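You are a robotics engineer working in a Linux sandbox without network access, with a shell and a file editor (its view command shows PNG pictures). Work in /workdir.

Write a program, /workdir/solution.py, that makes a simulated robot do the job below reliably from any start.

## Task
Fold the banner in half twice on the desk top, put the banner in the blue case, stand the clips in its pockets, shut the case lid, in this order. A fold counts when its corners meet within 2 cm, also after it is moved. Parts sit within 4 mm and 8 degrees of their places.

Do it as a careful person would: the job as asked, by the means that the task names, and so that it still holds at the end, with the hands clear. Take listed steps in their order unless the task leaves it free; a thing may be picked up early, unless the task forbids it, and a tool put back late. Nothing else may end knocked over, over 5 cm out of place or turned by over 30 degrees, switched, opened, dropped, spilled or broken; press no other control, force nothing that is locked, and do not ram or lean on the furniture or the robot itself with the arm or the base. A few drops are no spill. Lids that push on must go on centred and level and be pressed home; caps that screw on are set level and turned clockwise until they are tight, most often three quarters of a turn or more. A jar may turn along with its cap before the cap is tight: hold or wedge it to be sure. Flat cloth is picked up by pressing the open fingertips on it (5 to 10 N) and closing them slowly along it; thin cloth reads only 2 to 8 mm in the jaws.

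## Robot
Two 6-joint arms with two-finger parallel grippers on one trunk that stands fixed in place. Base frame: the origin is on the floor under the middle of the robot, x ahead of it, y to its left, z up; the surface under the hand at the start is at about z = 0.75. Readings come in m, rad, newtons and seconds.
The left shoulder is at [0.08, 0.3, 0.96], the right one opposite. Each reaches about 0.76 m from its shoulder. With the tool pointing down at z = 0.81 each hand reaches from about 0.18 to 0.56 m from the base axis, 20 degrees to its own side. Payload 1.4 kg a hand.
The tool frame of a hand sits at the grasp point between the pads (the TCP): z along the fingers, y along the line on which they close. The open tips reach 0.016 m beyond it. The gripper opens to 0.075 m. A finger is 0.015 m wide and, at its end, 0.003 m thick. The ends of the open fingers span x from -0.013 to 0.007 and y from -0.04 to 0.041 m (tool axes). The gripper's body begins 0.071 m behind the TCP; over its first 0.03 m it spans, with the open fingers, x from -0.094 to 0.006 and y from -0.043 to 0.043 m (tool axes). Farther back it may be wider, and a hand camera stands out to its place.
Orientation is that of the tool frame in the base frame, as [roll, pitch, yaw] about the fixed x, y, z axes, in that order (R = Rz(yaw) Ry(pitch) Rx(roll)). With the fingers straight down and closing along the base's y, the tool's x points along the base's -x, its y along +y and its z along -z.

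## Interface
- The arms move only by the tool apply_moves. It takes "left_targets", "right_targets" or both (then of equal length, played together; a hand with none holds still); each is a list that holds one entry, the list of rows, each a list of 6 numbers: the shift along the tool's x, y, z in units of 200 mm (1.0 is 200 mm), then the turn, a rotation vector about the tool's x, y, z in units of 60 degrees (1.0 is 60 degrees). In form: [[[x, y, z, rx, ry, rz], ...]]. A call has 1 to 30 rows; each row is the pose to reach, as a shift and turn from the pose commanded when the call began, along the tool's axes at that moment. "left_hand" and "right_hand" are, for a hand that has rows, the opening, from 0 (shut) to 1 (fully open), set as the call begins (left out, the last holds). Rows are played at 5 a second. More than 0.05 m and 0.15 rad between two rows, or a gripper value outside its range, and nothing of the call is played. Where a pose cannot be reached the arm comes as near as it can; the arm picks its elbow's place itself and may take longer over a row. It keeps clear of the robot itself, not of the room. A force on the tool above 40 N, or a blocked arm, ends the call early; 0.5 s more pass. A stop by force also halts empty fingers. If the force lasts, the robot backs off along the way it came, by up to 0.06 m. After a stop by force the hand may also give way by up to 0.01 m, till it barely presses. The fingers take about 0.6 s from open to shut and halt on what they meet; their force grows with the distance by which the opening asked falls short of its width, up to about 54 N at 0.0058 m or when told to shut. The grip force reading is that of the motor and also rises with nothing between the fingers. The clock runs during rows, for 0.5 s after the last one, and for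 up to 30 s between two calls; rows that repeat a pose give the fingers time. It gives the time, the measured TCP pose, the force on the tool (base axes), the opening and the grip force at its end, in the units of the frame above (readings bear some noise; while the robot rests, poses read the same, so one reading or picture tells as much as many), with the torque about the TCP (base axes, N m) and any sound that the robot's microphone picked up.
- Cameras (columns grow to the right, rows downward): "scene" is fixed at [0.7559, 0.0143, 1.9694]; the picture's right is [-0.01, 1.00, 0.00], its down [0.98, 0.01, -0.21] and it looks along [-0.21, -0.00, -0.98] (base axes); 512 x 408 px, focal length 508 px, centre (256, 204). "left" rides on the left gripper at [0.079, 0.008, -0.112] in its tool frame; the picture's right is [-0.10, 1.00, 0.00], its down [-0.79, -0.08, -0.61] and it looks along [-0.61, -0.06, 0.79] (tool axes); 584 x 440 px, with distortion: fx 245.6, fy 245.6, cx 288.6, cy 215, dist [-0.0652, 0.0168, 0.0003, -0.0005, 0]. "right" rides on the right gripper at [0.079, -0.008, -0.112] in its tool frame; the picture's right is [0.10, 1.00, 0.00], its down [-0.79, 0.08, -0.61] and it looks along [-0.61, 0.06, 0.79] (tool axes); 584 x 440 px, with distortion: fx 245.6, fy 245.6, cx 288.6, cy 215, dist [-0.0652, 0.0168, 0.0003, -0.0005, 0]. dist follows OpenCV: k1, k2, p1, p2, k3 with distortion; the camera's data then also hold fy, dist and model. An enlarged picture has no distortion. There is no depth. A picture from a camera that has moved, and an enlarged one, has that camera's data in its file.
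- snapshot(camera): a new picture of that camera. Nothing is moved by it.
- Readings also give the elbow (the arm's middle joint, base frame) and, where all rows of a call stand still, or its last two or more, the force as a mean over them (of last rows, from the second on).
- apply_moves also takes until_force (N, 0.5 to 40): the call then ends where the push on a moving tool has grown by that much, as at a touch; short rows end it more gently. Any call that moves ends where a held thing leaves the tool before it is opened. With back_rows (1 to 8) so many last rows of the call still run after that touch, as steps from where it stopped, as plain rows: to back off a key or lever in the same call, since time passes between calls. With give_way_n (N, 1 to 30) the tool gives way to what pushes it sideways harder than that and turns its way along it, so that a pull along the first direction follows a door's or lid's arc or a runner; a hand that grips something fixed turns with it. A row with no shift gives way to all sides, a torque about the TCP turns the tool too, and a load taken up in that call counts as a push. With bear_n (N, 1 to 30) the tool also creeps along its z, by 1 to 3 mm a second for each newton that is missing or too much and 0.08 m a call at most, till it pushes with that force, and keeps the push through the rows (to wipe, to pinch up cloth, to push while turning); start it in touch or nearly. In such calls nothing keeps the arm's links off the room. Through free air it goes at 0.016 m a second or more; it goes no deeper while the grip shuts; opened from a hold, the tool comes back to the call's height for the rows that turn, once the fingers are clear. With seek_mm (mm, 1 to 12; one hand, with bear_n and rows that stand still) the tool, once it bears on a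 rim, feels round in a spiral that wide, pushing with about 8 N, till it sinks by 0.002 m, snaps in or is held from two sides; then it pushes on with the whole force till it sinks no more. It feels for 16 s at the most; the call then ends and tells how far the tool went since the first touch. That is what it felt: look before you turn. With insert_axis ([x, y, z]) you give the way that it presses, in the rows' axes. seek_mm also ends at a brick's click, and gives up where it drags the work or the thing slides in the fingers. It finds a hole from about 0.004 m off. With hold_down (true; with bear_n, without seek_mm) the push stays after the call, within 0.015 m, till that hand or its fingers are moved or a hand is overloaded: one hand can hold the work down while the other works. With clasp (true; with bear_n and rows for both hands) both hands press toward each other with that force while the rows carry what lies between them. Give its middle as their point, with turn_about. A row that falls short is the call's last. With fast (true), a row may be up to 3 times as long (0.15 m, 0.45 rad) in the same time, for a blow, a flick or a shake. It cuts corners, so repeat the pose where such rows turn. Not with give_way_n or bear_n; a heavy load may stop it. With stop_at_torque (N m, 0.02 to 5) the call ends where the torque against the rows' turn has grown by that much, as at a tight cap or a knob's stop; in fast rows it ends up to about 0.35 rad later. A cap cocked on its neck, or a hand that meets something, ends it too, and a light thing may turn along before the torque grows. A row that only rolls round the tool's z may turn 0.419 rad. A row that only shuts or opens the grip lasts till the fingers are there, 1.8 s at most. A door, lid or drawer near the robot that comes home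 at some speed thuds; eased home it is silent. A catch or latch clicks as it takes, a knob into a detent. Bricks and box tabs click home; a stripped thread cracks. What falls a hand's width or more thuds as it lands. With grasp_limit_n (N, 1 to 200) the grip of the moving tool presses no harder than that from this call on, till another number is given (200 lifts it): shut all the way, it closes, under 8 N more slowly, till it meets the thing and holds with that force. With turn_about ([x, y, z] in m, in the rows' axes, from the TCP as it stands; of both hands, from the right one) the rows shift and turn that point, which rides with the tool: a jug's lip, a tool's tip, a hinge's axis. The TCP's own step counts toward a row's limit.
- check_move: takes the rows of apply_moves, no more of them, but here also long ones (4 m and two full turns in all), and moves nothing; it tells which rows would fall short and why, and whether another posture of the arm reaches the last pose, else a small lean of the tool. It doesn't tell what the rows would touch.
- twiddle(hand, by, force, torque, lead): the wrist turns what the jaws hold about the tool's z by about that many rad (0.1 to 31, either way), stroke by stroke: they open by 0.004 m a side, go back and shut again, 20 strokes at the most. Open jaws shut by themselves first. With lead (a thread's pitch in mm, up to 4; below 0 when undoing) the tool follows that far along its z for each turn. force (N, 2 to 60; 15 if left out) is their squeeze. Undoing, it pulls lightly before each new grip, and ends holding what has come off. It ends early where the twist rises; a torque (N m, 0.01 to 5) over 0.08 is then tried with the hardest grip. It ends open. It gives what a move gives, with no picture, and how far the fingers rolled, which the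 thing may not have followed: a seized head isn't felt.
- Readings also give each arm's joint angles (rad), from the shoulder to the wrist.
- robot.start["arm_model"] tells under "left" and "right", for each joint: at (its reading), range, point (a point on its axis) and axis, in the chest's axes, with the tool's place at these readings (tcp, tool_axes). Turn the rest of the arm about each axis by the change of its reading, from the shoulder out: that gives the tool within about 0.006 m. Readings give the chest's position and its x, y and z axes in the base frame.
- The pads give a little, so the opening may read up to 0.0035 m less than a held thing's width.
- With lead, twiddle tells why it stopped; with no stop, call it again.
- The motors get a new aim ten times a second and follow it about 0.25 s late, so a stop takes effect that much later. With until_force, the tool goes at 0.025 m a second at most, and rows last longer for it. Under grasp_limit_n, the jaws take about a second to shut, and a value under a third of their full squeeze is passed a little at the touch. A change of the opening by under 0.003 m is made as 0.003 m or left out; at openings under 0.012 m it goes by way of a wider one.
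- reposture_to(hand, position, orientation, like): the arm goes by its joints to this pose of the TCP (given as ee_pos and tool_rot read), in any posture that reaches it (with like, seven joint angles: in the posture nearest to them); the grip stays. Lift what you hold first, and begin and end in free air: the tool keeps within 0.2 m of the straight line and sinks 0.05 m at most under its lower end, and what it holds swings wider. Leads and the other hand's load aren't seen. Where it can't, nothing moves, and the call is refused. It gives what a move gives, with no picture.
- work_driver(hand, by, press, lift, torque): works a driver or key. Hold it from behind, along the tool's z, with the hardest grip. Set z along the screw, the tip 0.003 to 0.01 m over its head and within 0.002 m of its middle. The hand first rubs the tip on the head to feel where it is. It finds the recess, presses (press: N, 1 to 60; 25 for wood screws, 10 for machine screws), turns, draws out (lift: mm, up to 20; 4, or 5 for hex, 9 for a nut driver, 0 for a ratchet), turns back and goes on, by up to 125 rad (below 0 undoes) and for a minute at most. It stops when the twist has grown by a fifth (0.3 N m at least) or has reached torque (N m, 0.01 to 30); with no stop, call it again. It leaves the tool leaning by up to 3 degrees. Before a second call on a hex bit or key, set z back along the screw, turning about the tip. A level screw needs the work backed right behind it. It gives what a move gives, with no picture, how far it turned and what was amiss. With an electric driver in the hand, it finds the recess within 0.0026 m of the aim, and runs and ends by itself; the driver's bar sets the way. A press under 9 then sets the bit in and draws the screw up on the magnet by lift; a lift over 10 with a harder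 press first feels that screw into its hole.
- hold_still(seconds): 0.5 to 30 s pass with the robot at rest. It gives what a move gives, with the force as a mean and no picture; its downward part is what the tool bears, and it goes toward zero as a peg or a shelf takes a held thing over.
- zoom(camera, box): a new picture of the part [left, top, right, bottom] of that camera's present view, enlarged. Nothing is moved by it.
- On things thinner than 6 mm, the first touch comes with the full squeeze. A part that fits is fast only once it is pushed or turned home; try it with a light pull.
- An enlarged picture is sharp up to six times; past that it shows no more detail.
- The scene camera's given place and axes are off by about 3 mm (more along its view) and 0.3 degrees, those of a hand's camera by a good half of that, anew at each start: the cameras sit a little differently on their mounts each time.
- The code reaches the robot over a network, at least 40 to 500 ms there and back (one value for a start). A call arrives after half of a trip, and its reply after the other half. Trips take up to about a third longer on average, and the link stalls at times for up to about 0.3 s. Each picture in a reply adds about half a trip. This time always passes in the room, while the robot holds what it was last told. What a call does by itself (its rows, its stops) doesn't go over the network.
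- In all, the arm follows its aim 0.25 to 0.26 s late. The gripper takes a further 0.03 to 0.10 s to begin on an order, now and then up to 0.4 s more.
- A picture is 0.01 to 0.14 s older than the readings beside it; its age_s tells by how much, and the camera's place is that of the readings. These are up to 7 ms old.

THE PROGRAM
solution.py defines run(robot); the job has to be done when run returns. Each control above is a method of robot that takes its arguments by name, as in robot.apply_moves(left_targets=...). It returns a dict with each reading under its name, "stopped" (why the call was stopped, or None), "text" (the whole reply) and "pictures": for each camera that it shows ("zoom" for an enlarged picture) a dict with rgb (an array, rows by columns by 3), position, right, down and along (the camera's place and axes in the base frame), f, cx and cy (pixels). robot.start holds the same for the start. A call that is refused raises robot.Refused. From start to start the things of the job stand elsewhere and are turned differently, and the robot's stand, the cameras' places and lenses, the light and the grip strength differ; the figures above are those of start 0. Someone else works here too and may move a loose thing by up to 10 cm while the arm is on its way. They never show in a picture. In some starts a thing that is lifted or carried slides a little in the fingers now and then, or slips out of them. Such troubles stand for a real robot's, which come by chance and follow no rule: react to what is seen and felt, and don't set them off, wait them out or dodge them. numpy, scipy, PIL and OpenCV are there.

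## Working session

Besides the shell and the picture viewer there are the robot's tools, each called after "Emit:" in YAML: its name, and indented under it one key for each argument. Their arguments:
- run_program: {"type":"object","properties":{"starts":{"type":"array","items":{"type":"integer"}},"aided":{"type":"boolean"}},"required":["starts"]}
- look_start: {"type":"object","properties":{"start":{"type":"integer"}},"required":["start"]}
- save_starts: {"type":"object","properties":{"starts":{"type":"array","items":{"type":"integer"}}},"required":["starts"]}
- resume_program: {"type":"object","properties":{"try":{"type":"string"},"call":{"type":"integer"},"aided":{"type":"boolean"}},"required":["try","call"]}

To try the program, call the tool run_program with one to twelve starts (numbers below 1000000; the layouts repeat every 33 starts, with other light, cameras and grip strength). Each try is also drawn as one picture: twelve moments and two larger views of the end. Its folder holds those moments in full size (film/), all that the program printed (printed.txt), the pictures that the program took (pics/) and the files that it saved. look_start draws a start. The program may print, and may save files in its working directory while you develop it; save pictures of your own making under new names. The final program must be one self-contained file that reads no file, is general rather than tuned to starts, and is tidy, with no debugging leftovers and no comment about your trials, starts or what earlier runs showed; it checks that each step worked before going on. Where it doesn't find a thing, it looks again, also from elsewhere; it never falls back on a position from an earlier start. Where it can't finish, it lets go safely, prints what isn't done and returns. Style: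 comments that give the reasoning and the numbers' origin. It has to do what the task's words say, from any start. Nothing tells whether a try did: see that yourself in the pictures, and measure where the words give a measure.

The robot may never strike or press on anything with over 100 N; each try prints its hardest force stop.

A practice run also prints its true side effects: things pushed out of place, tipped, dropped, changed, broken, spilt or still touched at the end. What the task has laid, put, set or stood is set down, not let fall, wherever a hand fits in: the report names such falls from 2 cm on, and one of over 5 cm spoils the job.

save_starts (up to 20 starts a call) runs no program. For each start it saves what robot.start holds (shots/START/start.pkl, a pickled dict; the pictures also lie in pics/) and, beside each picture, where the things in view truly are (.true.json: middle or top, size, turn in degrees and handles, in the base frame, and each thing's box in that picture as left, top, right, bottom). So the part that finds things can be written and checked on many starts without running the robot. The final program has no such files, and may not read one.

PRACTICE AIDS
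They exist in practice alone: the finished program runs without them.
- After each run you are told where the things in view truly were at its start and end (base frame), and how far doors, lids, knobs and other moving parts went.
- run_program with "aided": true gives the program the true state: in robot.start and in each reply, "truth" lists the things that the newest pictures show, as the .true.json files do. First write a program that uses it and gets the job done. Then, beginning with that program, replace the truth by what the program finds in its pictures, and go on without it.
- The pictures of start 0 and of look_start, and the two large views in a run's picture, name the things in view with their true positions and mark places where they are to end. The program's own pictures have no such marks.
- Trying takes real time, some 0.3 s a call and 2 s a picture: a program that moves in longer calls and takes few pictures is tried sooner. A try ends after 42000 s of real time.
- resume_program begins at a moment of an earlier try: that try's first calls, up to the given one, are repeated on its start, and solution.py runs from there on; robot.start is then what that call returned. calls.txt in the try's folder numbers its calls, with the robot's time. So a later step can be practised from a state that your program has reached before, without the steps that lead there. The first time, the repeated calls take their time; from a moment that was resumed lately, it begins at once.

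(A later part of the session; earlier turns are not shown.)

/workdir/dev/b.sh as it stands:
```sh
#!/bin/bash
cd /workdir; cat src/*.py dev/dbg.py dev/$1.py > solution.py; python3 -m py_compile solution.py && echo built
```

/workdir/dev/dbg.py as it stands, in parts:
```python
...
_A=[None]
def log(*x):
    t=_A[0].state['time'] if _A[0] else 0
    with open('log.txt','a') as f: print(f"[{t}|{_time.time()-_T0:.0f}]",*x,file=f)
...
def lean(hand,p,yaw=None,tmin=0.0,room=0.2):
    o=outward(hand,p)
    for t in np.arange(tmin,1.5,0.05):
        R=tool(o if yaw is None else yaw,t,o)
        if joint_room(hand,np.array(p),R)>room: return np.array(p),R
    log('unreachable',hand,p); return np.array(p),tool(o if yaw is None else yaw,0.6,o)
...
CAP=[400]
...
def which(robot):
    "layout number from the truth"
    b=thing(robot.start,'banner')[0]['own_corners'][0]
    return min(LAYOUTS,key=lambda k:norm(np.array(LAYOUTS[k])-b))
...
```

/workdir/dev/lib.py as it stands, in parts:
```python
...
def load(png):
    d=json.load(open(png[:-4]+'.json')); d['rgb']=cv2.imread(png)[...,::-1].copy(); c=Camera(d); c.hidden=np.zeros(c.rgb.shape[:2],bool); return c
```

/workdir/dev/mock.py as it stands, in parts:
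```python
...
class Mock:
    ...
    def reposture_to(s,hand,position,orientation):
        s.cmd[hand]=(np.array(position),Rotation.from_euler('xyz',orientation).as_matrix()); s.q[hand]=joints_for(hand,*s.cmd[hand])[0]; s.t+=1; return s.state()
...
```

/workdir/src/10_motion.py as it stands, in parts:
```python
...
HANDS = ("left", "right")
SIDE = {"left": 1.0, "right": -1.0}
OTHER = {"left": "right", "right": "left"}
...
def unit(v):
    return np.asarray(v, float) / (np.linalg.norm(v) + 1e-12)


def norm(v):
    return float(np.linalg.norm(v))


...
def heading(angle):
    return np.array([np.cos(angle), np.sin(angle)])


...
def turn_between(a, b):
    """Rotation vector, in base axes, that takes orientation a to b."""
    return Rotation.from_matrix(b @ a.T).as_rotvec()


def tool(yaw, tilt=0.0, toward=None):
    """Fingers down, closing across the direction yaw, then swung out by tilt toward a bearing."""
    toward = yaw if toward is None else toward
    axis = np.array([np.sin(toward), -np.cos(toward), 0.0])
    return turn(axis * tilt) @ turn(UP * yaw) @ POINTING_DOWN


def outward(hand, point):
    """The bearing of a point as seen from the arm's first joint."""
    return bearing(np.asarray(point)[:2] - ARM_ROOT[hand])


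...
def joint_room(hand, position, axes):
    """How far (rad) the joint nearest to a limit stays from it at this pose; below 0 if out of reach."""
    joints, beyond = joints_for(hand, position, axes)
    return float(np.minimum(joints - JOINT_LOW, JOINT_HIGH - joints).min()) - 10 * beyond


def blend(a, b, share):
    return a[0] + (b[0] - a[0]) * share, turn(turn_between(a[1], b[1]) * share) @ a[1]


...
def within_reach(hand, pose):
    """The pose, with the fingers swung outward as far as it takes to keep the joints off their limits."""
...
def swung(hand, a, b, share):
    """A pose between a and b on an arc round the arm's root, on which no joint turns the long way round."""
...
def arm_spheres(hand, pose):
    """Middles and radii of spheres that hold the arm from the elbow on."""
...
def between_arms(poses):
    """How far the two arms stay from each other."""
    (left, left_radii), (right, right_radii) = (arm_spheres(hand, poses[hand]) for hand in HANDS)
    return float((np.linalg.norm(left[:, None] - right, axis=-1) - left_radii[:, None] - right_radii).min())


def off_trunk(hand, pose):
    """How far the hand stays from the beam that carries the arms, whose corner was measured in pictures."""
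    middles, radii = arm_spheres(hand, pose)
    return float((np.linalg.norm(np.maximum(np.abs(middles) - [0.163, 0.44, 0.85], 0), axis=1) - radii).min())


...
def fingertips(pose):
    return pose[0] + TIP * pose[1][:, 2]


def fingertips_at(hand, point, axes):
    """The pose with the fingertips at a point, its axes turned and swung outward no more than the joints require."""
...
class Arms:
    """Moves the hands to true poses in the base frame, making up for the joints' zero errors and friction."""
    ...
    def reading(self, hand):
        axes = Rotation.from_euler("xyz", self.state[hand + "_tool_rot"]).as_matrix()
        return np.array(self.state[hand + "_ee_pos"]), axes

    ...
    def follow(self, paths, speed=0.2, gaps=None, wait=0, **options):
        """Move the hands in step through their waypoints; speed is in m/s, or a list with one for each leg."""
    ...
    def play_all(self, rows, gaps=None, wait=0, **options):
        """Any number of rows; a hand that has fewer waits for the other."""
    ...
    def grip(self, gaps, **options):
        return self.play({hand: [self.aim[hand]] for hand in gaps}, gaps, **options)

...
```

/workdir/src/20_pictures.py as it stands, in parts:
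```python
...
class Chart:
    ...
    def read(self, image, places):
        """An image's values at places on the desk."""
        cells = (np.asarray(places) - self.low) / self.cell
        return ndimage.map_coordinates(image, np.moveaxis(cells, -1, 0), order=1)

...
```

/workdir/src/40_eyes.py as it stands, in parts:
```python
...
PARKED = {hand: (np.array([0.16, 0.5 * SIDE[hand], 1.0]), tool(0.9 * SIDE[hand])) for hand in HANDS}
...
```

```bash
cd /workdir && f(){ sed -E "s/\|[0-9]+\]/]/; s/(left|right) joints allow a turn about the tool's z of: \[[^]]*\]//g" "$@" | grep -vE "TEXT [0-9]+ *$"; }; f runs/021_start*/log.txt | grep -E "TRIAL v [013] .*FAIL" | cut -c1-235; echo; f runs/021_start*/log.txt | grep -E "TRIAL v 2" | cut -c1-235 | head -9; for s in 1 16 2 13; do echo == $s; f runs/021_start$s/log.txt | grep -A30 "clips at case" | grep -vE "  true|clips at" | cut -c1-200; done
```

```text
[129.2] TRIAL v 0 p -0.03 FAIL lag [0,0,0] seen [-1,12,45] [-2,6,35]F17 [-1,8,35]F18 [-2,9,34]F19 [-11,9,29]F18 [-19,9,17]F19 end seen [-19,2,17] true [1,1,4] 29 case [0,0] seat [1.0, -24.0, 3.0]
[152.8] TRIAL v 3 p -0.09 FAIL lag [0,-5,3] seen [-3,1,15] [-3,-1,10]F6 [2,-1,10]F1 [3,1,11]F4 [2,-1,10]F9 [3,-1,8]F7 end seen [0,4,16] true [2,2,10] 1 case [0,0] seat [3.0, 1.0, -2.0]
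[79.1] TRIAL v 1 p -0.03 FAIL lag [2,-3,1] seen [-5,0,21] [-3,-3,10]F4 [2,-3,9]F2 [2,-1,9]F2 [0,-5,8]F8 [-1,-4,9]F9 end seen [0,-2,11] true [1,-2,10] 1 case [0,0] seat [1.0, -1.0, -1.0]
[159.5] TRIAL v 3 p -0.09 FAIL lag [3,0,2] seen [-6,-4,17] [-5,-3,9]F5 [1,-3,8]F3 [1,1,7]F5 [1,-1,6]F12 [1,-1,8]F10 end seen [1,-1,8] true [1,-1,9] 2 case [0,0] seat [-1.0, 0.0, -0.0]
[99.4] TRIAL v 3 p -0.09 FAIL lag [1,-1,2] seen [-4,-3,17] [-5,-4,11]F5 [-2,-5,10]F3 [-1,-2,11]F4 [-1,-4,10]F12 [0,-4,9]F9 end seen [-2,-3,10] true [-1,-4,11] 2 case [0,0] seat [-0.0, -3.0, -1.0]
[155.2] TRIAL v 3 p 0.03 FAIL lag [2,2,0] seen [-6,-2,18] [-6,-1,10]F5 [0,0,10]F4 [3,3,10]F3 [1,1,10]F11 [2,1,9]F9 end seen [2,-3,11] true [3,-4,11] 3 case [0,0] seat [-0.0, -6.0, -1.0]
[170.3] TRIAL v 0 p -0.09 FAIL lag [1,1,2] seen [-4,-5,21] [-4,-5,13]F7 [0,-6,12]F4 [-1,-3,13]F4 [-1,-5,13]F10 [0,-4,11]F11 end seen [-2,-6,12] true [-1,-5,11] 2 case [0,0] seat [-1.0, -4.0, -1.0]
[93.2] TRIAL v 3 p -0.09 FAIL lag [1,-1,0] seen [-5,-4,18] [-3,-7,10]F-0 [2,-6,11]F2 [2,-4,10]F3 [0,-6,9]F7 [0,-6,10]F7 end seen [0,1,20] true [1,-3,11] 1 case [0,0] seat [1.0, 6.0, -3.0]
[109.2] TRIAL v 3 p -0.09 FAIL lag [0,-1,0] seen [-5,-4,18] [-3,-4,8]F4 [1,-4,9]F2 [2,-3,9]F2 [0,-5,7]F7 [0,-5,8]F5 end seen [1,-3,5] true [1,-1,7] 1 case [0,0] seat [0.0, -1.0, -1.0]

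[95.7] TRIAL v 2 p 0.03 OK lag [1,1,2] seen [-4,-4,19] [-6,-5,11]F2 [1,-6,10]F1 [1,3,9]F1 [0,-1,6]F2 [2,0,1]F1 end seen [-1,6,9] true [-1,0,2] 6 case [0,0] seat [-1.0, 23.0, -1.0]
[81.6] TRIAL v 2 p 0.03 OK lag [1,-4,2] seen [-5,-9,20] [-6,-5,10]F2 [0,-6,9]F1 [0,4,9]F2 [-2,1,4]F2 [2,1,-2]F-2 end seen [0,0,-1] true [-1,0,1] 3 case [0,0] seat [-1.0, -2.0, -0.0]
[139.1] TRIAL v 2 p 0.09 OK lag [2,-3,2] seen [-6,-9,21] [-6,-5,12]F4 [1,-5,12]F0 [0,2,9]F2 [0,-1,6]F5 [1,-1,1]F1 end seen None true [-1,1,0] 0 case [0,0] seat None
[139.8] TRIAL v 2 p -0.03 OK lag [0,-1,0] seen [-3,-5,22] [-8,-5,11]F4 [0,-6,10]F2 [-1,2,9]F2 [0,-1,6]F3 [1,-1,1]F2 end seen [-1,1,-1] true [-1,0,1] 2 case [0,0] seat [1.0, -0.0, -0.0]
[81.0] TRIAL v 2 p -0.03 OK lag [0,0,1] seen [-4,-4,19] [-4,-4,11]F2 [1,-5,10]F2 [0,2,10]F2 [0,0,6]F0 [1,1,-1]F1 end seen [-2,1,-1] true [-1,0,1] 3 case [0,0] seat [-1.0, -1.0, -0.0]
[149.3] TRIAL v 2 p 0.03 OK lag [0,1,0] seen [-6,-6,21] [-7,-5,10]F3 [1,-5,9]F1 [0,-1,5]F-0 [-1,-4,4]F3 [0,-4,-1]F2 end seen [-1,0,1] true [0,0,0] 1 case [0,0] seat [-1.0, -2.0, -1.0]
[95.9] TRIAL v 2 p 0.03 OK lag [1,1,3] seen [-4,-4,21] [-5,-5,12]F2 [2,-6,11]F1 [0,2,11]F0 [0,-1,5]F-0 [1,1,1]F1 end seen [-1,1,-1] true [-1,1,0] 0 case [0,0] seat [0.0, -0.0, 0.0]
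[156.7] TRIAL v 2 p 0.09 OK lag [1,1,1] seen [-4,-4,22] [-7,-7,10]F1 [2,-7,10]F1 [0,2,8]F2 [0,-1,5]F1 [2,0,1]F2 end seen [-1,0,-1] true [-1,1,0] 1 case [0,0] seat [0.0, 0.0, -0.0]
[142.0] TRIAL v 2 p 0.09 OK lag [2,2,2] seen [-6,-5,20] [-3,-8,10]F1 [1,-4,9]F1 [1,-1,7]F-1 [0,-3,5]F-0 [1,-3,-1]F-1 end seen [0,1,0] true [1,0,1] 1 case [0,0] seat [-1.0, 1.0, -1.0]
== 1
[196.3] TEXT 143  stops so far: 1
[198.8]   case from hand [0,-2,-3] [0.9 0.  2.3] 1.0
[200.8] TEXT 146  stops so far: 1
[202.4] lid at tab shift [0,-1,3] err [4,-11,-2] gap 0.075 [-0.8, -1.0, 0.4] [('case lid', 99.3, [0.589, -0.315, 0.927]), ('blue case', None, [0.436, -0.315, 0.772])]
[206.7] lid down shift [0,-1,3] err [7,-15,-8] gap 0.0 [3.7, -0.2, 3.4] [('case lid', 99.6, [0.59, -0.315, 0.927]), ('blue case', None, [0.436, -0.314, 0.772])]
[206.7] TEXT 151  stops so far: 1
[208.3] TEXT 152  stops so far: 1
[209.5] TEXT 153  stops so far: 1
[211.4] case [438,-318] [-0.  -2.1] 0.87
[211.4] TEXT 155  stops so far: 1
[215.9] lid press 0 [-3,4,-2] [-0.1, 0.4, 2.0] 0
[216.9] lid press 8 [-2,5,-11] [0.2, 0.0, 2.2] 0
[217.8] lid press 16 [-2,5,-18] [0.1, 0.0, 1.9] 0
[218.8] lid press 24 [-2,5,-26] [0.7, 0.3, 1.7] 0
[219.8] lid press 32 [-2,5,-32] [0.0, -0.9, 5.1] 0
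[219.8] TEXT 161  stops so far: 1
[220.7] lid press 40 [-2,5,-33] [-1.3, -1.0, 11.9] 0
[221.7] lid press 48 [-2,5,-33] [-3.3, -0.1, 20.0] 0
[221.7] TEXT 163  stops so far: 1
[222.7] lid press 56 [-2,5,-34] [-1.8, -0.4, 26.2] 0
[223.6] lid press 64 [-3,5,-36] [-1.9, -0.1, 32.0] 0
[225.4] TEXT 166  stops so far: 1
[227.1] case [438,-318] [ 0.  -2.3] 0.87
[227.1] TEXT 168  stops so far: 1
[231.6] lid press 0 [-2,5,-2] [1.0, 0.3, 2.9] 0
[232.6] lid press 8 [-1,5,-9] [-0.3, 0.1, 2.3] 0
[233.6] lid press 16 [-2,5,-18] [0.3, 0.8, 2.0] 0
[233.6] TEXT 172  stops so far: 1
[234.6] lid press 24 [-2,5,-26] [0.8, -0.8, 1.4] 0
== 16
[187.7]   case from hand [4,-2,3] [ 1.8  4.  -0.5] 0.4
[190.8] STOP apply_moves stopped in row 1 (right hand): the force on the tool passed its limit at 40 N (the readings are from after the
[190.8] TEXT 133  stops so far: 1, the hardest at 40 N
[191.6] lid at tab shift [0,0,0] err [0,0,0] gap 0.075 [5.6, -3.5, 0.9] [('case lid', 105.0, [0.608, -0.515, 0.923]), ('blue case', None, [0.436, -0.515, 0.777])]
[195.5] lid down shift [0,0,0] err [-2,0,15] gap 0.0 [1.5, -1.7, 2.0] [('case lid', 105.0, [0.602, -0.515, 0.924]), ('blue case', None, [0.436, -0.515, 0.772])]
[196.9] TEXT 138  stops so far: 1, the hardest at 40 N
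[198.2] TEXT 139  stops so far: 1, the hardest at 40 N
[200.1] case [418,-518] [ -0.6 105.4] 0.85
[200.1] TEXT 141  stops so far: 1, the hardest at 40 N
[202.6]   case from hand [0,-6,-4] [-0.5  1.2  0.5] 1.0
[206.4] lid at tab shift [2,6,5] err [6,-2,-3] gap 0.075 [4.5, -1.1, 6.2] [('case lid', 105.0, [0.602, -0.515, 0.924]), ('blue case', None, [0.436, -0.515, 0.772])]
[208.5] STOP apply_moves stopped in row 21 (right hand): the held thing left the tool; the commanded pose is now the measured one
[208.5] TEXT 148  stops so far: 1, the hardest at 40 N
[214.3] lid down shift [2,6,5] err [0,0,0] gap 0.0168 [0.0, -0.1, -0.3] [('case lid', 2.5, [0.429, -0.516, 0.803]), ('blue case', None, [0.431, -0.516, 0.772])]
[217.0] TEXT 152  stops so far: 1, the hardest at 40 N
[218.9] case [411,-520] [-1.7  3. ] 0.78
[218.9] TEXT 154  stops so far: 1, the hardest at 40 N
[223.7] lid press 0 [-3,1,8] [1.0, 0.9, 7.0] 0
[223.7] TEXT 156  heard: click stops so far: 1, the hardest at 40 N
[224.8] lid press 8 [-3,1,1] [-0.5, 0.2, 10.7] 1
[224.8] TEXT 157  stops so far: 1, the hardest at 40 N
[226.1] TEXT 158  stops so far: 1, the hardest at 40 N
[227.9] case [411,-520] [-1.6  0.2] 0.8
[227.9] DONE
== 2
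[195.0]   case from hand [1,5,-2] [0.5 0.2 0.8] 1.0
[200.0] lid at tab shift [-1,-6,2] err [-4,0,-1] gap 0.0749 [-1.9, 1.0, 1.8] [('case lid', 105.0, [0.556, -0.266, 0.924]), ('blue case', None, [0.387, -0.266, 0.775])]
[209.5] TEXT 123  heard: click
[211.4] lid down shift [-1,-6,2] err [-2,6,-1] gap 0.0602 [-0.9, 1.8, -2.3] [('case lid', 0.0, [0.387, -0.265, 0.797]), ('blue case', None, [0.389, -0.265, 0.772])]
[216.8] case [396,-271] [-1.2  0.9] 0.75
[216.8] case [396,-271] [-1.3  0.9] 0.75
[216.8] DONE
== 13
[199.2]   case from hand [0,4,-3] [-0.   0.2  0.5] 1.0
[203.8] lid at tab shift [0,-4,3] err [2,0,3] gap 0.0751 [-2.4, -0.5, -0.4] [('case lid', 105.0, [0.601, -0.115, 0.924]), ('blue case', None, [0.435, -0.115, 0.772])]
[212.8] TEXT 132  heard: click
[214.6] lid down shift [0,-4,3] err [9,1,6] gap 0.0598 [-2.7, -1.3, 5.7] [('case lid', -0.0, [0.432, -0.116, 0.797]), ('blue case', None, [0.435, -0.116, 0.772])]
[219.8] case [437,-119] [-0.3  1.7] 0.85
[219.8] case [437,-119] [-0.3  1.7] 0.84
[219.8] DONE
```

```bash
cd /workdir
cat > dev/e16.py <<'E'
def rows_for(a,h,poses):
    o,A=a.sent[h]
    return [[(A.T@(p-o)/.2).tolist()+(A.T@turn_between(A,r)/(np.pi/3)).tolist() for p,r in poses]]
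def main(robot):
    n=which(robot); a=Arms(robot); _A[0]=a; rng=np.random.default_rng(n); CAP[0]=1e9
    gap=.06 if n%2 else 0.
    a.grip({h:gap for h in HANDS}); D=[]; t0=_time.time()
    def rnd(h,p):
        o=outward(h,p); yaw=o+rng.uniform(-1.8,1.8); t=abs(rng.normal(0,.35))
        return fingertips_at(h,p,tool(yaw,t,[yaw,o,yaw+np.pi,rng.uniform(-3,3)][rng.integers(4)]))
    while _time.time()-t0<200:
        if rng.random()<.85:
            z=.752 if rng.random()<.55 else rng.uniform(.76,1.2)
            m=np.array([rng.uniform(.3,.56),rng.uniform(-.2,.3),z]); d=np.append(heading(rng.uniform(-.3,np.pi+.3)),0)*rng.uniform(.06,.2)
            end={'left':rnd('left',m+d),'right':rnd('right',m-d)}
            if min(joint_room(h,*end[h]) for h in HANDS)<.1 or not -.03<between_arms(end)<.005: continue
            out=unit(unit(d)+[0,1,0])*.056
            R={h:[(end[h][0]+SIDE[h]*out*s,end[h][1]) for s in np.linspace(1,0,29)] for h in HANDS}
            if min(joint_room(h,*R[h][0]) for h in HANDS)<.06: continue
        else:
            h=HANDS[rng.integers(2)]; end=rnd(h,np.array([rng.uniform(.12,.3),SIDE[h]*rng.uniform(-.2,.3),rng.choice([.752,rng.uniform(.76,1.3)])]))
            R={h:[(end[0]+[.11*s,0,0],end[1]) for s in np.linspace(1,0,29)]}
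            if min(joint_room(h,*p) for p in R[h][::7])<.06: continue
        try: t=robot.check_move(**{h+'_targets':rows_for(a,h,R[h]) for h in R})['text']
        except robot.Refused as x: t='REFUSED '+str(x)
        D.append((R,t,gap,dict(a.sent)))
    _pickle.dump(D,open('D.pkl','wb')); log(len(D))
E
dev/b.sh e16
```

```text
built
```

Emit:
run_program:
  starts: [0,1,2,3]
  aided: true

```text
start 0: the program ran to its end; ended at 62 s after 174 calls; force stops 0; side effects: none; picture: runs/022_start0/film.png
truly, at the start (base frame, m): banner middle [0.558, 0.104, 0.769], its own corners [[0.41, 0.13, 0.774], [0.492, 0.093, 0.751], [0.665, 0.091, 0.751], [0.648, 0.201, 0.751]], 28% lying open; desk top top [0.535, 0.01, 0.75], turned -90.0 degrees; banner case top [0.466, -0.315, 0.754], turned -90.0 degrees; orange banner clip middle [0.506, 0.49, 0.765], turned -175.0 degrees; orange banner clip middle [0.563, 0.251, 0.765], turned 34.0 degrees; orange banner clip middle [0.606, 0.327, 0.765], turned -106.0 degrees; orange banner clip middle [0.433, 0.323, 0.765], turned -97.0 degrees; case lid middle [0.601, -0.315, 0.924], turned to 105.0 degrees (shut 0.0, open 105.0); blue case middle [0.435, -0.315, 0.772], turned -90.0 degrees
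truly, at the end (base frame, m): banner middle [0.558, 0.104, 0.769], its own corners [[0.41, 0.13, 0.774], [0.492, 0.093, 0.751], [0.665, 0.091, 0.751], [0.648, 0.201, 0.751]], 28% lying open; desk top top [0.535, 0.01, 0.75], turned -90.0 degrees; banner case top [0.466, -0.315, 0.754], turned -90.0 degrees; orange banner clip middle [0.506, 0.49, 0.765], turned -175.0 degrees; orange banner clip middle [0.563, 0.251, 0.765], turned 34.0 degrees; orange banner clip middle [0.606, 0.327, 0.765], turned -106.0 degrees; orange banner clip middle [0.433, 0.323, 0.765], turned -97.0 degrees; case lid middle [0.601, -0.315, 0.924], turned to 105.0 degrees (shut 0.0, open 105.0); blue case middle [0.435, -0.315, 0.772], turned -90.0 degrees
truly, parts that move: case lid turns from 0 (shut) to 105 (open) degrees: 105 at the start, 105 to 105 on the way, 105 at the end

start 1: the program ran to its end; ended at 22 s after 349 calls; force stops 0; side effects: none; picture: runs/022_start1/film.png
truly, at the start (base frame, m): banner middle [0.502, 0.054, 0.767], its own corners [[0.371, 0.095, 0.752], [0.44, 0.039, 0.752], [0.577, 0.075, 0.751], [0.599, 0.141, 0.752]], 26% lying open; desk top top [0.535, 0.01, 0.75], turned -90.0 degrees; banner case top [0.466, -0.315, 0.754], turned -90.0 degrees; orange banner clip middle [0.315, 0.32, 0.765], turned 0.0 degrees; orange banner clip middle [0.495, 0.275, 0.765], turned 41.0 degrees; orange banner clip middle [0.507, 0.459, 0.765], turned 25.0 degrees; orange banner clip middle [0.372, 0.443, 0.765], turned -131.0 degrees; case lid middle [0.601, -0.315, 0.924], turned to 105.0 degrees (shut 0.0, open 105.0); blue case middle [0.435, -0.315, 0.772], turned -90.0 degrees
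truly, at the end (base frame, m): banner middle [0.502, 0.054, 0.767], its own corners [[0.371, 0.095, 0.752], [0.44, 0.039, 0.752], [0.577, 0.075, 0.751], [0.599, 0.141, 0.752]], 26% lying open; desk top top [0.535, 0.01, 0.75], turned -90.0 degrees; banner case top [0.466, -0.315, 0.754], turned -90.0 degrees; orange banner clip middle [0.315, 0.32, 0.765], turned 0.0 degrees; orange banner clip middle [0.495, 0.275, 0.765], turned 41.0 degrees; orange banner clip middle [0.507, 0.459, 0.765], turned 25.0 degrees; orange banner clip middle [0.372, 0.443, 0.765], turned -131.0 degrees; case lid middle [0.601, -0.315, 0.924], turned to 105.0 degrees (shut 0.0, open 105.0); blue case middle [0.435, -0.315, 0.772], turned -90.0 degrees
truly, parts that move: case lid turns from 0 (shut) to 105 (open) degrees: 105 at the start, 105 to 105 on the way, 105 at the end

start 2: the program ran to its end; ended at 62 s after 152 calls; force stops 0; side effects: none; picture: runs/022_start2/film.png
truly, at the start (base frame, m): banner middle [0.403, 0.177, 0.772], its own corners [[0.264, 0.204, 0.766], [0.35, 0.17, 0.751], [0.477, 0.211, 0.751], [0.357, 0.166, 0.805]], 22% lying open; desk top top [0.485, 0.06, 0.75], turned -90.0 degrees; banner case top [0.416, -0.265, 0.754], turned -90.0 degrees; orange banner clip middle [0.333, 0.458, 0.765], turned 155.0 degrees; orange banner clip middle [0.248, 0.49, 0.765], turned 132.0 degrees; orange banner clip middle [0.393, 0.419, 0.765], turned -73.0 degrees; orange banner clip middle [0.65, 0.471, 0.765], turned 80.0 degrees; case lid middle [0.551, -0.265, 0.924], turned to 105.0 degrees (shut 0.0, open 105.0); blue case middle [0.385, -0.265, 0.772], turned -90.0 degrees; sheet of paper middle [0.37, 0.872, 0.75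], its own corners [[0.483, 1.015, 0.75], [0.273, 1.026, 0.75], [0.257, 0.729, 0.75], [0.467, 0.718, 0.75]], 100% lying open; sheet of paper middle [0.455, 0.903, 0.751], its own corners [[0.61, 0.809, 0.75], [0.596, 1.018, 0.75], [0.3, 0.997, 0.751], [0.314, 0.788, 0.751]], 100% lying open
truly, at the end (base frame, m): banner middle [0.403, 0.177, 0.772], its own corners [[0.264, 0.204, 0.766], [0.35, 0.17, 0.751], [0.477, 0.211, 0.751], [0.357, 0.166, 0.805]], 22% lying open; desk top top [0.485, 0.06, 0.75], turned -90.0 degrees; banner case top [0.416, -0.265, 0.754], turned -90.0 degrees; orange banner clip middle [0.333, 0.458, 0.765], turned 155.0 degrees; orange banner clip middle [0.248, 0.49, 0.765], turned 132.0 degrees; orange banner clip middle [0.393, 0.419, 0.765], turned -73.0 degrees; orange banner clip middle [0.65, 0.471, 0.765], turned 80.0 degrees; case lid middle [0.551, -0.265, 0.924], turned to 105.0 degrees (shut 0.0, open 105.0); blue case middle [0.385, -0.265, 0.772], turned -90.0 degrees; sheet of paper middle [0.37, 0.872, 0.75], its own corners [[0.483, 1.015, 0.75], [0.273, 1.026, 0.75], [0.257, 0.729, 0.75], [0.467, 0.718, 0.75]], 100% lying open; sheet of paper middle [0.455, 0.903, 0.751], its own corners [[0.61, 0.809, 0.75], [0.596, 1.018, 0.75], [0.3, 0.997, 0.751], [0.314, 0.788, 0.751]], 100% lying open
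truly, parts that move: case lid turns from 0 (shut) to 105 (open) degrees: 105 at the start, 105 to 105 on the way, 105 at the end

start 3: the program ran to its end; ended at 23 s after 334 calls; force stops 0; side effects: none; picture: runs/022_start3/film.png
truly, at the start (base frame, m): banner middle [0.485, 0.092, 0.773], its own corners [[0.355, 0.111, 0.76], [0.431, 0.087, 0.751], [0.589, 0.081, 0.751], [0.458, 0.128, 0.796]], 23% lying open; desk top top [0.535, 0.01, 0.75], turned -90.0 degrees; banner case top [0.466, -0.315, 0.754], turned -90.0 degrees; orange banner clip middle [0.365, 0.334, 0.765], turned -121.0 degrees; orange banner clip middle [0.458, 0.289, 0.765], turned -152.0 degrees; orange banner clip middle [0.317, 0.443, 0.765], turned 8.0 degrees; orange banner clip middle [0.527, 0.344, 0.765], turned 117.0 degrees; case lid middle [0.601, -0.315, 0.924], turned to 105.0 degrees (shut 0.0, open 105.0); blue case middle [0.435, -0.315, 0.772], turned -90.0 degrees
truly, at the end (base frame, m): banner middle [0.485, 0.092, 0.773], its own corners [[0.355, 0.111, 0.76], [0.431, 0.087, 0.751], [0.589, 0.081, 0.751], [0.458, 0.128, 0.796]], 23% lying open; desk top top [0.535, 0.01, 0.75], turned -90.0 degrees; banner case top [0.466, -0.315, 0.754], turned -90.0 degrees; orange banner clip middle [0.365, 0.334, 0.765], turned -121.0 degrees; orange banner clip middle [0.458, 0.289, 0.765], turned -152.0 degrees; orange banner clip middle [0.317, 0.443, 0.765], turned 8.0 degrees; orange banner clip middle [0.527, 0.344, 0.765], turned 117.0 degrees; case lid middle [0.601, -0.315, 0.924], turned to 105.0 degrees (shut 0.0, open 105.0); blue case middle [0.435, -0.315, 0.772], turned -90.0 degrees
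truly, parts that move: case lid turns from 0 (shut) to 105 (open) degrees: 105 at the start, 105 to 105 on the way, 105 at the end
```

```bash
cd /workdir && python3 - <<'E'
import pickle,glob,re,collections
D=sum([pickle.load(open(f,'rb')) for f in sorted(glob.glob('runs/022_*/D.pkl'))],[])
print(len(D))
for d in D[:7]: print(repr(d[1][:600]))
c=collections.Counter(re.sub(r'[-\d.]+','N',m) for d in D for m in set(re.findall(r'\(row \d+: ([^;]*);',d[1])))
print(c)
E
```

```text
1005
'every row is in reach'
'every row is in reach'
'every row is in reach'
'every row is in reach'
'every row is in reach'
'every row is in reach'
'every row is in reach'
Counter({"the arm would meet the robot's body": 287, 'the arm would meet the other arm': 6, 'joint N at its end (N is at the shoulder)': 1})
```

```bash
cd /workdir && cat dev/lib.py; python3 - <<'E'
import pickle,glob,re,collections
exec(open('/workdir/src/10_motion.py').read())
D=sum([pickle.load(open(f,'rb')) for f in sorted(glob.glob('runs/022_*/D.pkl'))],[])
two=[d for d in D if len(d[0])==2]; one=[d for d in D if len(d[0])==1]
print(len(two),len(one))
print(collections.Counter(re.sub(r'[-\d.]+','N',d[1])[:130] for d in two).most_common(8))
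for d in [d for d in two if 'every' not in d[1]][:6]: print(repr(d[1][:500]), round(between_arms({h:d[0][h][-1] for h in HANDS}),3))
for d in [d for d in one if 'every' not in d[1]][:3]: print(repr(d[1][:500]))
E
```

```text
import glob,json,pickle,os,sys
exec(''.join(open(f).read() for f in sorted(glob.glob('/workdir/src/*.py')))+open('/workdir/dev/dbg.py').read())
np.set_printoptions(precision=4,suppress=True,linewidth=200)
def log(*x): print(*x)
def load(png):
    d=json.load(open(png[:-4]+'.json')); d['rgb']=cv2.imread(png)[...,::-1].copy(); c=Camera(d); c.hidden=np.zeros(c.rgb.shape[:2],bool); return c
383 622
[('every row is in reach', 342), ('right hand would fall short: row N, N, N, N, N, N, N, N, N, N, N, N, N, N, N, N, N, N, N, N, N, N, N, N, N, N, N, N, N (row N: the', 8), ('left hand would fall short: row N, N, N, N, N, N, N, N, N, N, N, N, N, N, N, N, N, N, N, N, N, N, N, N, N, N, N, N, N (row N: the ', 7), ("left hand would fall short: row N, N (row N: the arm would meet the robot's body; short by N m and N rad; another posture of the a", 2), ("right hand would fall short: row N, N, N, N, N, N, N, N, N, N, N, N, N, N, N (row N: the arm would meet the robot's body; short by", 2), ("left hand would fall short: row N, N, N, N, N, N, N, N, N, N, N, N, N, N, N, N, N (row N: the arm would meet the robot's body; sho", 2), ("right hand would fall short: row N, N, N, N, N, N, N, N, N (row N: the arm would meet the robot's body; short by N m and N rad; an", 2), ("left hand would fall short: row N, N, N, N, N, N, N, N, N, N (row N: the arm would meet the robot's body; short by N m and N rad; ", 2)]
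"left hand would fall short: row 1, 2, 3, 4, 5, 6, 7, 8, 9, 10, 11, 12, 13, 14, 15, 16, 17, 18, 19, 20, 21, 22, 23, 24, 25, 26, 27, 28, 29 (row 1: the arm would meet the robot's body; short by 0.076 m and 0.105 rad; no clear posture reaches the last pose from here; it does with the tool turned by [-0.017, 0.524, 0.0] rad about the base axes)" -0.007
"left hand would fall short: row 1, 4 (row 1: the arm would meet the robot's body; short by 0.003 m and 0.017 rad; another posture of the arm reaches the last pose)" -0.006
"right hand would fall short: row 1, 2, 3, 4, 5, 6, 7, 8, 9, 10, 11, 12, 13, 14, 15, 16, 17, 18, 19, 20, 21, 22, 23, 24, 25, 26, 27, 28, 29 (row 1: the arm would meet the robot's body; short by 0.017 m and 0.017 rad; another posture of the arm reaches the last pose)" -0.023
"left hand would fall short: row 1, 2, 3, 4, 5, 6, 7, 8, 9, 10, 11, 12, 13, 14, 15, 16, 17, 18, 19, 20, 21, 22, 23, 24, 25, 26, 27, 28, 29 (row 1: the arm would meet the robot's body; short by 0.006 m and 0.017 rad; another posture of the arm reaches the last pose)" -0.028
"right hand would fall short: row 1, 2, 3, 4, 5, 6, 7, 8, 9, 10, 11, 12, 13, 14, 15 (row 1: the arm would meet the robot's body; short by 0.041 m and 0.017 rad; another posture of the arm reaches the last pose)" -0.012
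'left hand would fall short: row 9, 10, 11, 12, 13, 14, 15, 16, 17, 18, 19, 20, 21, 22, 23, 24, 25, 26, 27, 28, 29 (row 9: the arm would meet the other arm; short by 0.004 m and 0.0 rad; another posture of the arm reaches the last pose)' -0.029
"right hand would fall short: row 13, 14, 15, 16, 17, 18, 19, 20, 21, 22, 23, 24, 25, 26, 27, 28, 29 (row 13: the arm would meet the robot's body; short by 0.006 m and 0.0 rad; no clear posture reaches the last pose from here; it does with the tool turned by [-0.401, 0.349, 0.0] rad about the base axes)"
"left hand would fall short: row 4, 5, 6, 7, 8, 9, 10, 11, 12, 13, 14, 15, 16, 17, 18, 19, 20, 21, 22, 23, 24, 25, 26, 27, 28, 29 (row 4: the arm would meet the robot's body; short by 0.007 m and 0.0 rad; no clear posture reaches the last pose from here)"
"left hand would fall short: row 24, 25, 26, 27, 28, 29 (row 24: the arm would meet the robot's body; short by 0.005 m and 0.0 rad; no clear posture reaches the last pose from here; it does with the tool turned by [-0.052, 0.262, -0.035] rad about the base axes)"
```

```bash
cd /workdir && cat > dev/e16.py <<'E'
def rows_for(a,h,poses):
    o,A=a.sent[h]
    return [[(A.T@(p-o)/.2).tolist()+(A.T@turn_between(A,r)/(np.pi/3)).tolist() for p,r in poses]]
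def main(robot):
    n=which(robot); a=Arms(robot); _A[0]=a; rng=np.random.default_rng(n); CAP[0]=1e9
    gap=.06 if n%2 else 0.; D=[]; t0=_time.time()
    a.follow({k:[(a.aim[k][0]+[0,0,0.04],a.aim[k][1]),PARKED[k]] for k in HANDS},speed=0.4,gaps={h:gap for h in HANDS})
    def rnd(h,p):
        o=outward(h,p); yaw=o+rng.uniform(-1.8,1.8); t=abs(rng.normal(0,.35))
        return fingertips_at(h,p,tool(yaw,t,[yaw,o,yaw+np.pi,rng.uniform(-3,3)][rng.integers(4)]))
    k=n//2
    while _time.time()-t0<280:
        k+=1; g=HANDS[k%2]; h=OTHER[g]
        while True:
            P=rnd(g,np.array([rng.uniform(.33,.48),rng.uniform(-.12,.15)+.05*SIDE[g],rng.uniform(.87,.9) if rng.random()<.75 else rng.uniform(.9,1.15)]))
            if joint_room(g,*P)>.1 and off_trunk(g,P)>.06: break
        a.play_all({g:[within_reach(g,swung(g,a.aim[g],P,s)) for s in np.linspace(0,1,10)[1:]]},wait=2); P=a.reading(g); m=0
        while m<25:
            d=np.append(heading(rng.uniform(-.4,np.pi+.4)),0)*rng.uniform(.12,.4)*SIDE[h]
            end=rnd(h,fingertips(P)+d)
            if joint_room(h,*end)<.1 or off_trunk(h,end)<.04 or not -.04<between_arms({g:P,h:end})<-.005: continue
            out=unit(unit(d)+[0,SIDE[h],0])*.112
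            R=[(end[0]+out*s,end[1]) for s in np.linspace(1,0,29)]
            if joint_room(h,*R[0])<.06 or between_arms({g:P,h:R[0]})<.04: continue
            t=robot.check_move(**{h+'_targets':rows_for(a,h,R)})['text']; m+=1
            D.append((h,R,P,t,gap))
        a.play_all({g:[within_reach(g,swung(g,a.aim[g],PARKED[g],s)) for s in np.linspace(0,1,10)[1:]]})
    _pickle.dump(D,open('D.pkl','wb')); log(len(D))
E
dev/b.sh e16
```

```text
built
```

Emit:
run_program:
  starts: [4,5,16,17]
  aided: true

```text
start 4: the program ran to its end; ended at 85 s after 271 calls; force stops 0; side effects: none; picture: runs/023_start4/film.png
truly, at the start (base frame, m): banner middle [0.518, 0.002, 0.77], its own corners [[0.384, 0.037, 0.776], [0.457, -0.007, 0.75], [0.636, -0.019, 0.751], [0.621, 0.103, 0.752]], 25% lying open; desk top top [0.585, -0.14, 0.75], turned -90.0 degrees; banner case top [0.516, -0.465, 0.754], turned -90.0 degrees; orange banner clip middle [0.538, 0.104, 0.765], turned 60.0 degrees; orange banner clip middle [0.405, 0.137, 0.765], turned 7.0 degrees; orange banner clip middle [0.371, 0.272, 0.765], turned 7.0 degrees; orange banner clip middle [0.447, 0.213, 0.765], turned -106.0 degrees; case lid middle [0.651, -0.465, 0.924], turned to 105.0 degrees (shut 0.0, open 105.0); blue case middle [0.485, -0.465, 0.772], turned -90.0 degrees; sheet of paper middle [0.47, 0.672, 0.75], its own corners [[0.583, 0.815, 0.75], [0.373, 0.826, 0.75], [0.357, 0.529, 0.75], [0.567, 0.518, 0.75]], 100% lying open; sheet of paper middle [0.555, 0.703, 0.751], its own corners [[0.71, 0.609, 0.75], [0.696, 0.818, 0.75], [0.4, 0.797, 0.751], [0.414, 0.588, 0.751]], 100% lying open
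truly, at the end (base frame, m): banner middle [0.518, 0.002, 0.77], its own corners [[0.384, 0.037, 0.776], [0.457, -0.007, 0.75], [0.636, -0.019, 0.751], [0.621, 0.103, 0.752]], 25% lying open; desk top top [0.585, -0.14, 0.75], turned -90.0 degrees; banner case top [0.516, -0.465, 0.754], turned -90.0 degrees; orange banner clip middle [0.538, 0.104, 0.765], turned 60.0 degrees; orange banner clip middle [0.405, 0.137, 0.765], turned 7.0 degrees; orange banner clip middle [0.371, 0.272, 0.765], turned 7.0 degrees; orange banner clip middle [0.447, 0.213, 0.765], turned -106.0 degrees; case lid middle [0.651, -0.465, 0.924], turned to 105.0 degrees (shut 0.0, open 105.0); blue case middle [0.485, -0.465, 0.772], turned -90.0 degrees; sheet of paper middle [0.47, 0.672, 0.75], its own corners [[0.583, 0.815, 0.75], [0.373, 0.826, 0.75], [0.357, 0.529, 0.75], [0.567, 0.518, 0.75]], 100% lying open
truly, parts that move: case lid turns from 0 (shut) to 105 (open) degrees: 105 at the start, 105 to 105 on the way, 105 at the end

start 5: the program ran to its end; ended at 102 s after 190 calls; force stops 0; side effects: none; picture: runs/023_start5/film.png
truly, at the start (base frame, m): banner middle [0.571, -0.041, 0.766], its own corners [[0.43, -0.028, 0.779], [0.504, -0.056, 0.752], [0.67, -0.058, 0.751], [0.693, 0.071, 0.751]], 32% lying open; desk top top [0.585, -0.14, 0.75], turned -90.0 degrees; banner case top [0.516, -0.465, 0.754], turned -90.0 degrees; orange banner clip middle [0.542, 0.171, 0.765], turned -94.0 degrees; orange banner clip middle [0.361, 0.077, 0.765], turned 74.0 degrees; orange banner clip middle [0.729, 0.115, 0.765], turned -40.0 degrees; orange banner clip middle [0.405, 0.329, 0.765], turned 99.0 degrees; case lid middle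 [0.651, -0.465, 0.924], turned to 105.0 degrees (shut 0.0, open 105.0); blue case middle [0.485, -0.465, 0.772], turned -90.0 degrees; sheet of paper middle [0.47, 0.672, 0.75], its own corners [[0.583, 0.815, 0.75], [0.373, 0.826, 0.75], [0.357, 0.529, 0.75], [0.567, 0.518, 0.75]], 100% lying open
truly, at the end (base frame, m): banner middle [0.571, -0.041, 0.766], its own corners [[0.43, -0.028, 0.779], [0.504, -0.056, 0.752], [0.67, -0.058, 0.751], [0.693, 0.071, 0.751]], 32% lying open; desk top top [0.585, -0.14, 0.75], turned -90.0 degrees; banner case top [0.516, -0.465, 0.754], turned -90.0 degrees; orange banner clip middle [0.542, 0.171, 0.765], turned -94.0 degrees; orange banner clip middle [0.361, 0.077, 0.765], turned 74.0 degrees; orange banner clip middle [0.729, 0.115, 0.765], turned -40.0 degrees; orange banner clip middle [0.405, 0.329, 0.765], turned 99.0 degrees; case lid middle [0.651, -0.465, 0.924], turned to 105.0 degrees (shut 0.0, open 105.0); blue case middle [0.485, -0.465, 0.772], turned -90.0 degrees; sheet of paper middle [0.47, 0.672, 0.75], its own corners [[0.583, 0.815, 0.75], [0.373, 0.826, 0.75], [0.357, 0.529, 0.75], [0.567, 0.518, 0.75]], 100% lying open
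truly, parts that move: case lid turns from 0 (shut) to 105 (open) degrees: 105 at the start, 105 to 105 on the way, 105 at the end

start 16: the program ran to its end; ended at 86 s after 244 calls; force stops 0; side effects: none; picture: runs/023_start16/film.png
truly, at the start (base frame, m): banner middle [0.549, -0.15, 0.768], its own corners [[0.43, -0.039, 0.76], [0.481, -0.119, 0.752], [0.619, -0.169, 0.751], [0.628, -0.154, 0.779]], 30% lying open; desk top top [0.535, -0.19, 0.75], turned -90.0 degrees; banner case top [0.466, -0.515, 0.754], turned -90.0 degrees; orange banner clip middle [0.374, 0.218, 0.765], turned 79.0 degrees; orange banner clip middle [0.294, 0.238, 0.765], turned 21.0 degrees; orange banner clip middle [0.278, 0.095, 0.765], turned -92.0 degrees; orange banner clip middle [0.437, 0.115, 0.765], turned 17.0 degrees; case lid middle [0.601, -0.515, 0.924], turned to 105.0 degrees (shut 0.0, open 105.0); blue case middle [0.435, -0.515, 0.772], turned -90.0 degrees; sheet of paper middle [0.42, 0.622, 0.75], its own corners [[0.533, 0.765, 0.75], [0.323, 0.776, 0.75], [0.307, 0.479, 0.75], [0.517, 0.468, 0.75]], 100% lying open; sheet of paper middle [0.505, 0.653, 0.751], its own corners [[0.66, 0.559, 0.75], [0.646, 0.768, 0.75], [0.35, 0.747, 0.751], [0.364, 0.538, 0.751]], 100% lying open; wipes canister middle [0.795, 0.492, 0.963], turned 57.0 degrees
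truly, at the end (base frame, m): banner middle [0.549, -0.15, 0.768], its own corners [[0.43, -0.039, 0.76], [0.481, -0.119, 0.752], [0.619, -0.169, 0.751], [0.628, -0.154, 0.779]], 30% lying open; desk top top [0.535, -0.19, 0.75], turned -90.0 degrees; banner case top [0.466, -0.515, 0.754], turned -90.0 degrees; orange banner clip middle [0.374, 0.218, 0.765], turned 79.0 degrees; orange banner clip middle [0.294, 0.238, 0.765], turned 21.0 degrees; orange banner clip middle [0.278, 0.095, 0.765], turned -92.0 degrees; orange banner clip middle [0.437, 0.115, 0.765], turned 17.0 degrees; case lid middle [0.601, -0.515, 0.924], turned to 105.0 degrees (shut 0.0, open 105.0); blue case middle [0.435, -0.515, 0.772], turned -90.0 degrees; sheet of paper middle [0.42, 0.622, 0.75], its own corners [[0.533, 0.765, 0.75], [0.323, 0.776, 0.75], [0.307, 0.479, 0.75], [0.517, 0.468, 0.75]], 100% lying open
truly, parts that move: case lid turns from 0 (shut) to 105 (open) degrees: 105 at the start, 105 to 105 on the way, 105 at the end; right cable flap turns from 0 (shut) to 100 (open) degrees: -0 at the start, -0 to -0 on the way, -0 at the end

start 17: the program ran to its end; ended at 90 s after 217 calls; force stops 0; side effects: none; picture: runs/023_start17/film.png
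truly, at the start (base frame, m): banner middle [0.473, -0.062, 0.767], its own corners [[0.359, 0.042, 0.765], [0.396, -0.042, 0.752], [0.55, -0.094, 0.751], [0.605, 0.002, 0.751]], 32% lying open; desk top top [0.535, -0.19, 0.75], turned -90.0 degrees; banner case top [0.466, -0.515, 0.754], turned -90.0 degrees; orange banner clip middle [0.312, 0.105, 0.765], turned 25.0 degrees; orange banner clip middle [0.349, 0.289, 0.765], turned 149.0 degrees; orange banner clip middle [0.544, 0.289, 0.765], turned 135.0 degrees; orange banner clip middle [0.513, 0.181, 0.765], turned 71.0 degrees; case lid middle [0.601, -0.515, 0.924], turned to 105.0 degrees (shut 0.0, open 105.0); blue case middle [0.435, -0.515, 0.772], turned -90.0 degrees; sheet of paper middle [0.42, 0.622, 0.75], its own corners [[0.533, 0.765, 0.75], [0.323, 0.776, 0.75], [0.307, 0.479, 0.75], [0.517, 0.468, 0.75]], 100% lying open; sheet of paper middle [0.505, 0.653, 0.751], its own corners [[0.66, 0.559, 0.75], [0.646, 0.768, 0.75], [0.35, 0.747, 0.751], [0.364, 0.538, 0.751]], 100% lying open; wipes canister middle [0.795, 0.492, 0.963], turned 57.0 degrees
truly, at the end (base frame, m): banner middle [0.473, -0.062, 0.767], its own corners [[0.359, 0.042, 0.765], [0.396, -0.042, 0.752], [0.55, -0.094, 0.751], [0.605, 0.002, 0.751]], 32% lying open; desk top top [0.535, -0.19, 0.75], turned -90.0 degrees; banner case top [0.466, -0.515, 0.754], turned -90.0 degrees; orange banner clip middle [0.312, 0.105, 0.765], turned 25.0 degrees; orange banner clip middle [0.349, 0.289, 0.765], turned 149.0 degrees; orange banner clip middle [0.544, 0.289, 0.765], turned 135.0 degrees; orange banner clip middle [0.513, 0.181, 0.765], turned 71.0 degrees; case lid middle [0.601, -0.515, 0.924], turned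 to 105.0 degrees (shut 0.0, open 105.0); blue case middle [0.435, -0.515, 0.772], turned -90.0 degrees; sheet of paper middle [0.42, 0.622, 0.75], its own corners [[0.533, 0.765, 0.75], [0.323, 0.776, 0.75], [0.307, 0.479, 0.75], [0.517, 0.468, 0.75]], 100% lying open; sheet of paper middle [0.505, 0.653, 0.751], its own corners [[0.66, 0.559, 0.75], [0.646, 0.768, 0.75], [0.35, 0.747, 0.751], [0.364, 0.538, 0.751]], 100% lying open
truly, parts that move: case lid turns from 0 (shut) to 105 (open) degrees: 105 at the start, 105 to 105 on the way, 105 at the end; right cable flap turns from 0 (shut) to 100 (open) degrees: -0 at the start, -0 to -0 on the way, -0 at the end
```

```bash
cd /workdir && cat > dev/t6.py <<'E'
import pickle,glob,re,collections
exec(open('/workdir/src/10_motion.py').read())
np.set_printoptions(precision=3,suppress=True,linewidth=200)
D=sum([pickle.load(open(f,'rb')) for f in sorted(glob.glob('runs/023_*/D.pkl'))],[])
print(len(D),collections.Counter((re.search(r'\(row \d+: ([^;]*);',d[3]) or [0,'ok'])[1] for d in D))
B=[];F=[]
for h,R,P,t,gap in D:
    m=re.search(r'\(row (\d+): the arm would meet the other',t)
    if m and int(m[1])>1:
        k=int(m[1])-1; B.append(({h:blend(R[k-1],R[k],.5),OTHER[h]:P},gap))
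    elif 'every' in t: F.append(({h:R[-1],OTHER[h]:P},gap))
g=np.array([between_arms(b[0]) for b in B]); print(len(B),len(F),'boundary gap pct',np.percentile(g,[0,5,25,50,75,95,100]))
print('free',np.percentile([between_arms(b[0]) for b in F],[0,5,25,50]))
def nearest(p):
    (l,lr),(r,rr)=(arm_spheres(h,p[h]) for h in HANDS); d=np.linalg.norm(l[:,None]-r,axis=-1)-lr[:,None]-rr
    return tuple(sorted(np.unravel_index(d.argmin(),d.shape)))
c=collections.defaultdict(list)
for b,x in zip(B,g): c[nearest(b[0])].append(x)
for k,v in sorted(c.items(),key=lambda kv:-len(kv[1]))[:18]: print([int(i) for i in k],len(v),np.percentile(v,[0,50,100]))
pickle.dump((B,F),open('/tmp/BF.pkl','wb'))
E
python3 dev/t6.py
```

```text
850 Counter({'the arm would meet the other arm': 406, 'ok': 246, 'joint 4 at its end (1 is at the shoulder)': 105, "the arm would meet the robot's body": 85, 'joint 4, 6 at its end (1 is at the shoulder)': 4, 'joint 6 at its end (1 is at the shoulder)': 4})
406 246 boundary gap pct [-0.037 -0.025 -0.012 -0.006  0.001  0.009  0.059]
free [-0.039 -0.032 -0.021 -0.014]
[5, 5] 102 [-0.019 -0.004  0.009]
[5, 6] 79 [-0.017 -0.005  0.005]
[3, 5] 27 [-0.016 -0.008  0.003]
[4, 5] 25 [-0.004  0.005  0.008]
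[5, 7] 23 [-0.021 -0.011  0.01 ]
[5, 15] 21 [-0.02  -0.001  0.012]
[8, 15] 16 [-0.034 -0.015 -0.009]
[7, 15] 14 [-0.034 -0.017 -0.004]
[2, 5] 11 [-0.028 -0.021 -0.005]
[2, 4] 9 [-0.037 -0.028 -0.014]
[1, 5] 9 [-0.017  0.006  0.049]
[8, 9] 8 [-0.018 -0.014 -0.003]
[0, 5] 8 [0.014 0.033 0.046]
[9, 15] 7 [-0.036 -0.02  -0.   ]
[7, 9] 5 [-0.009 -0.006 -0.004]
[7, 8] 5 [-0.011 -0.005  0.009]
[5, 8] 4 [-0.02  -0.008  0.005]
[5, 14] 4 [-0.024 -0.015 -0.013]
```

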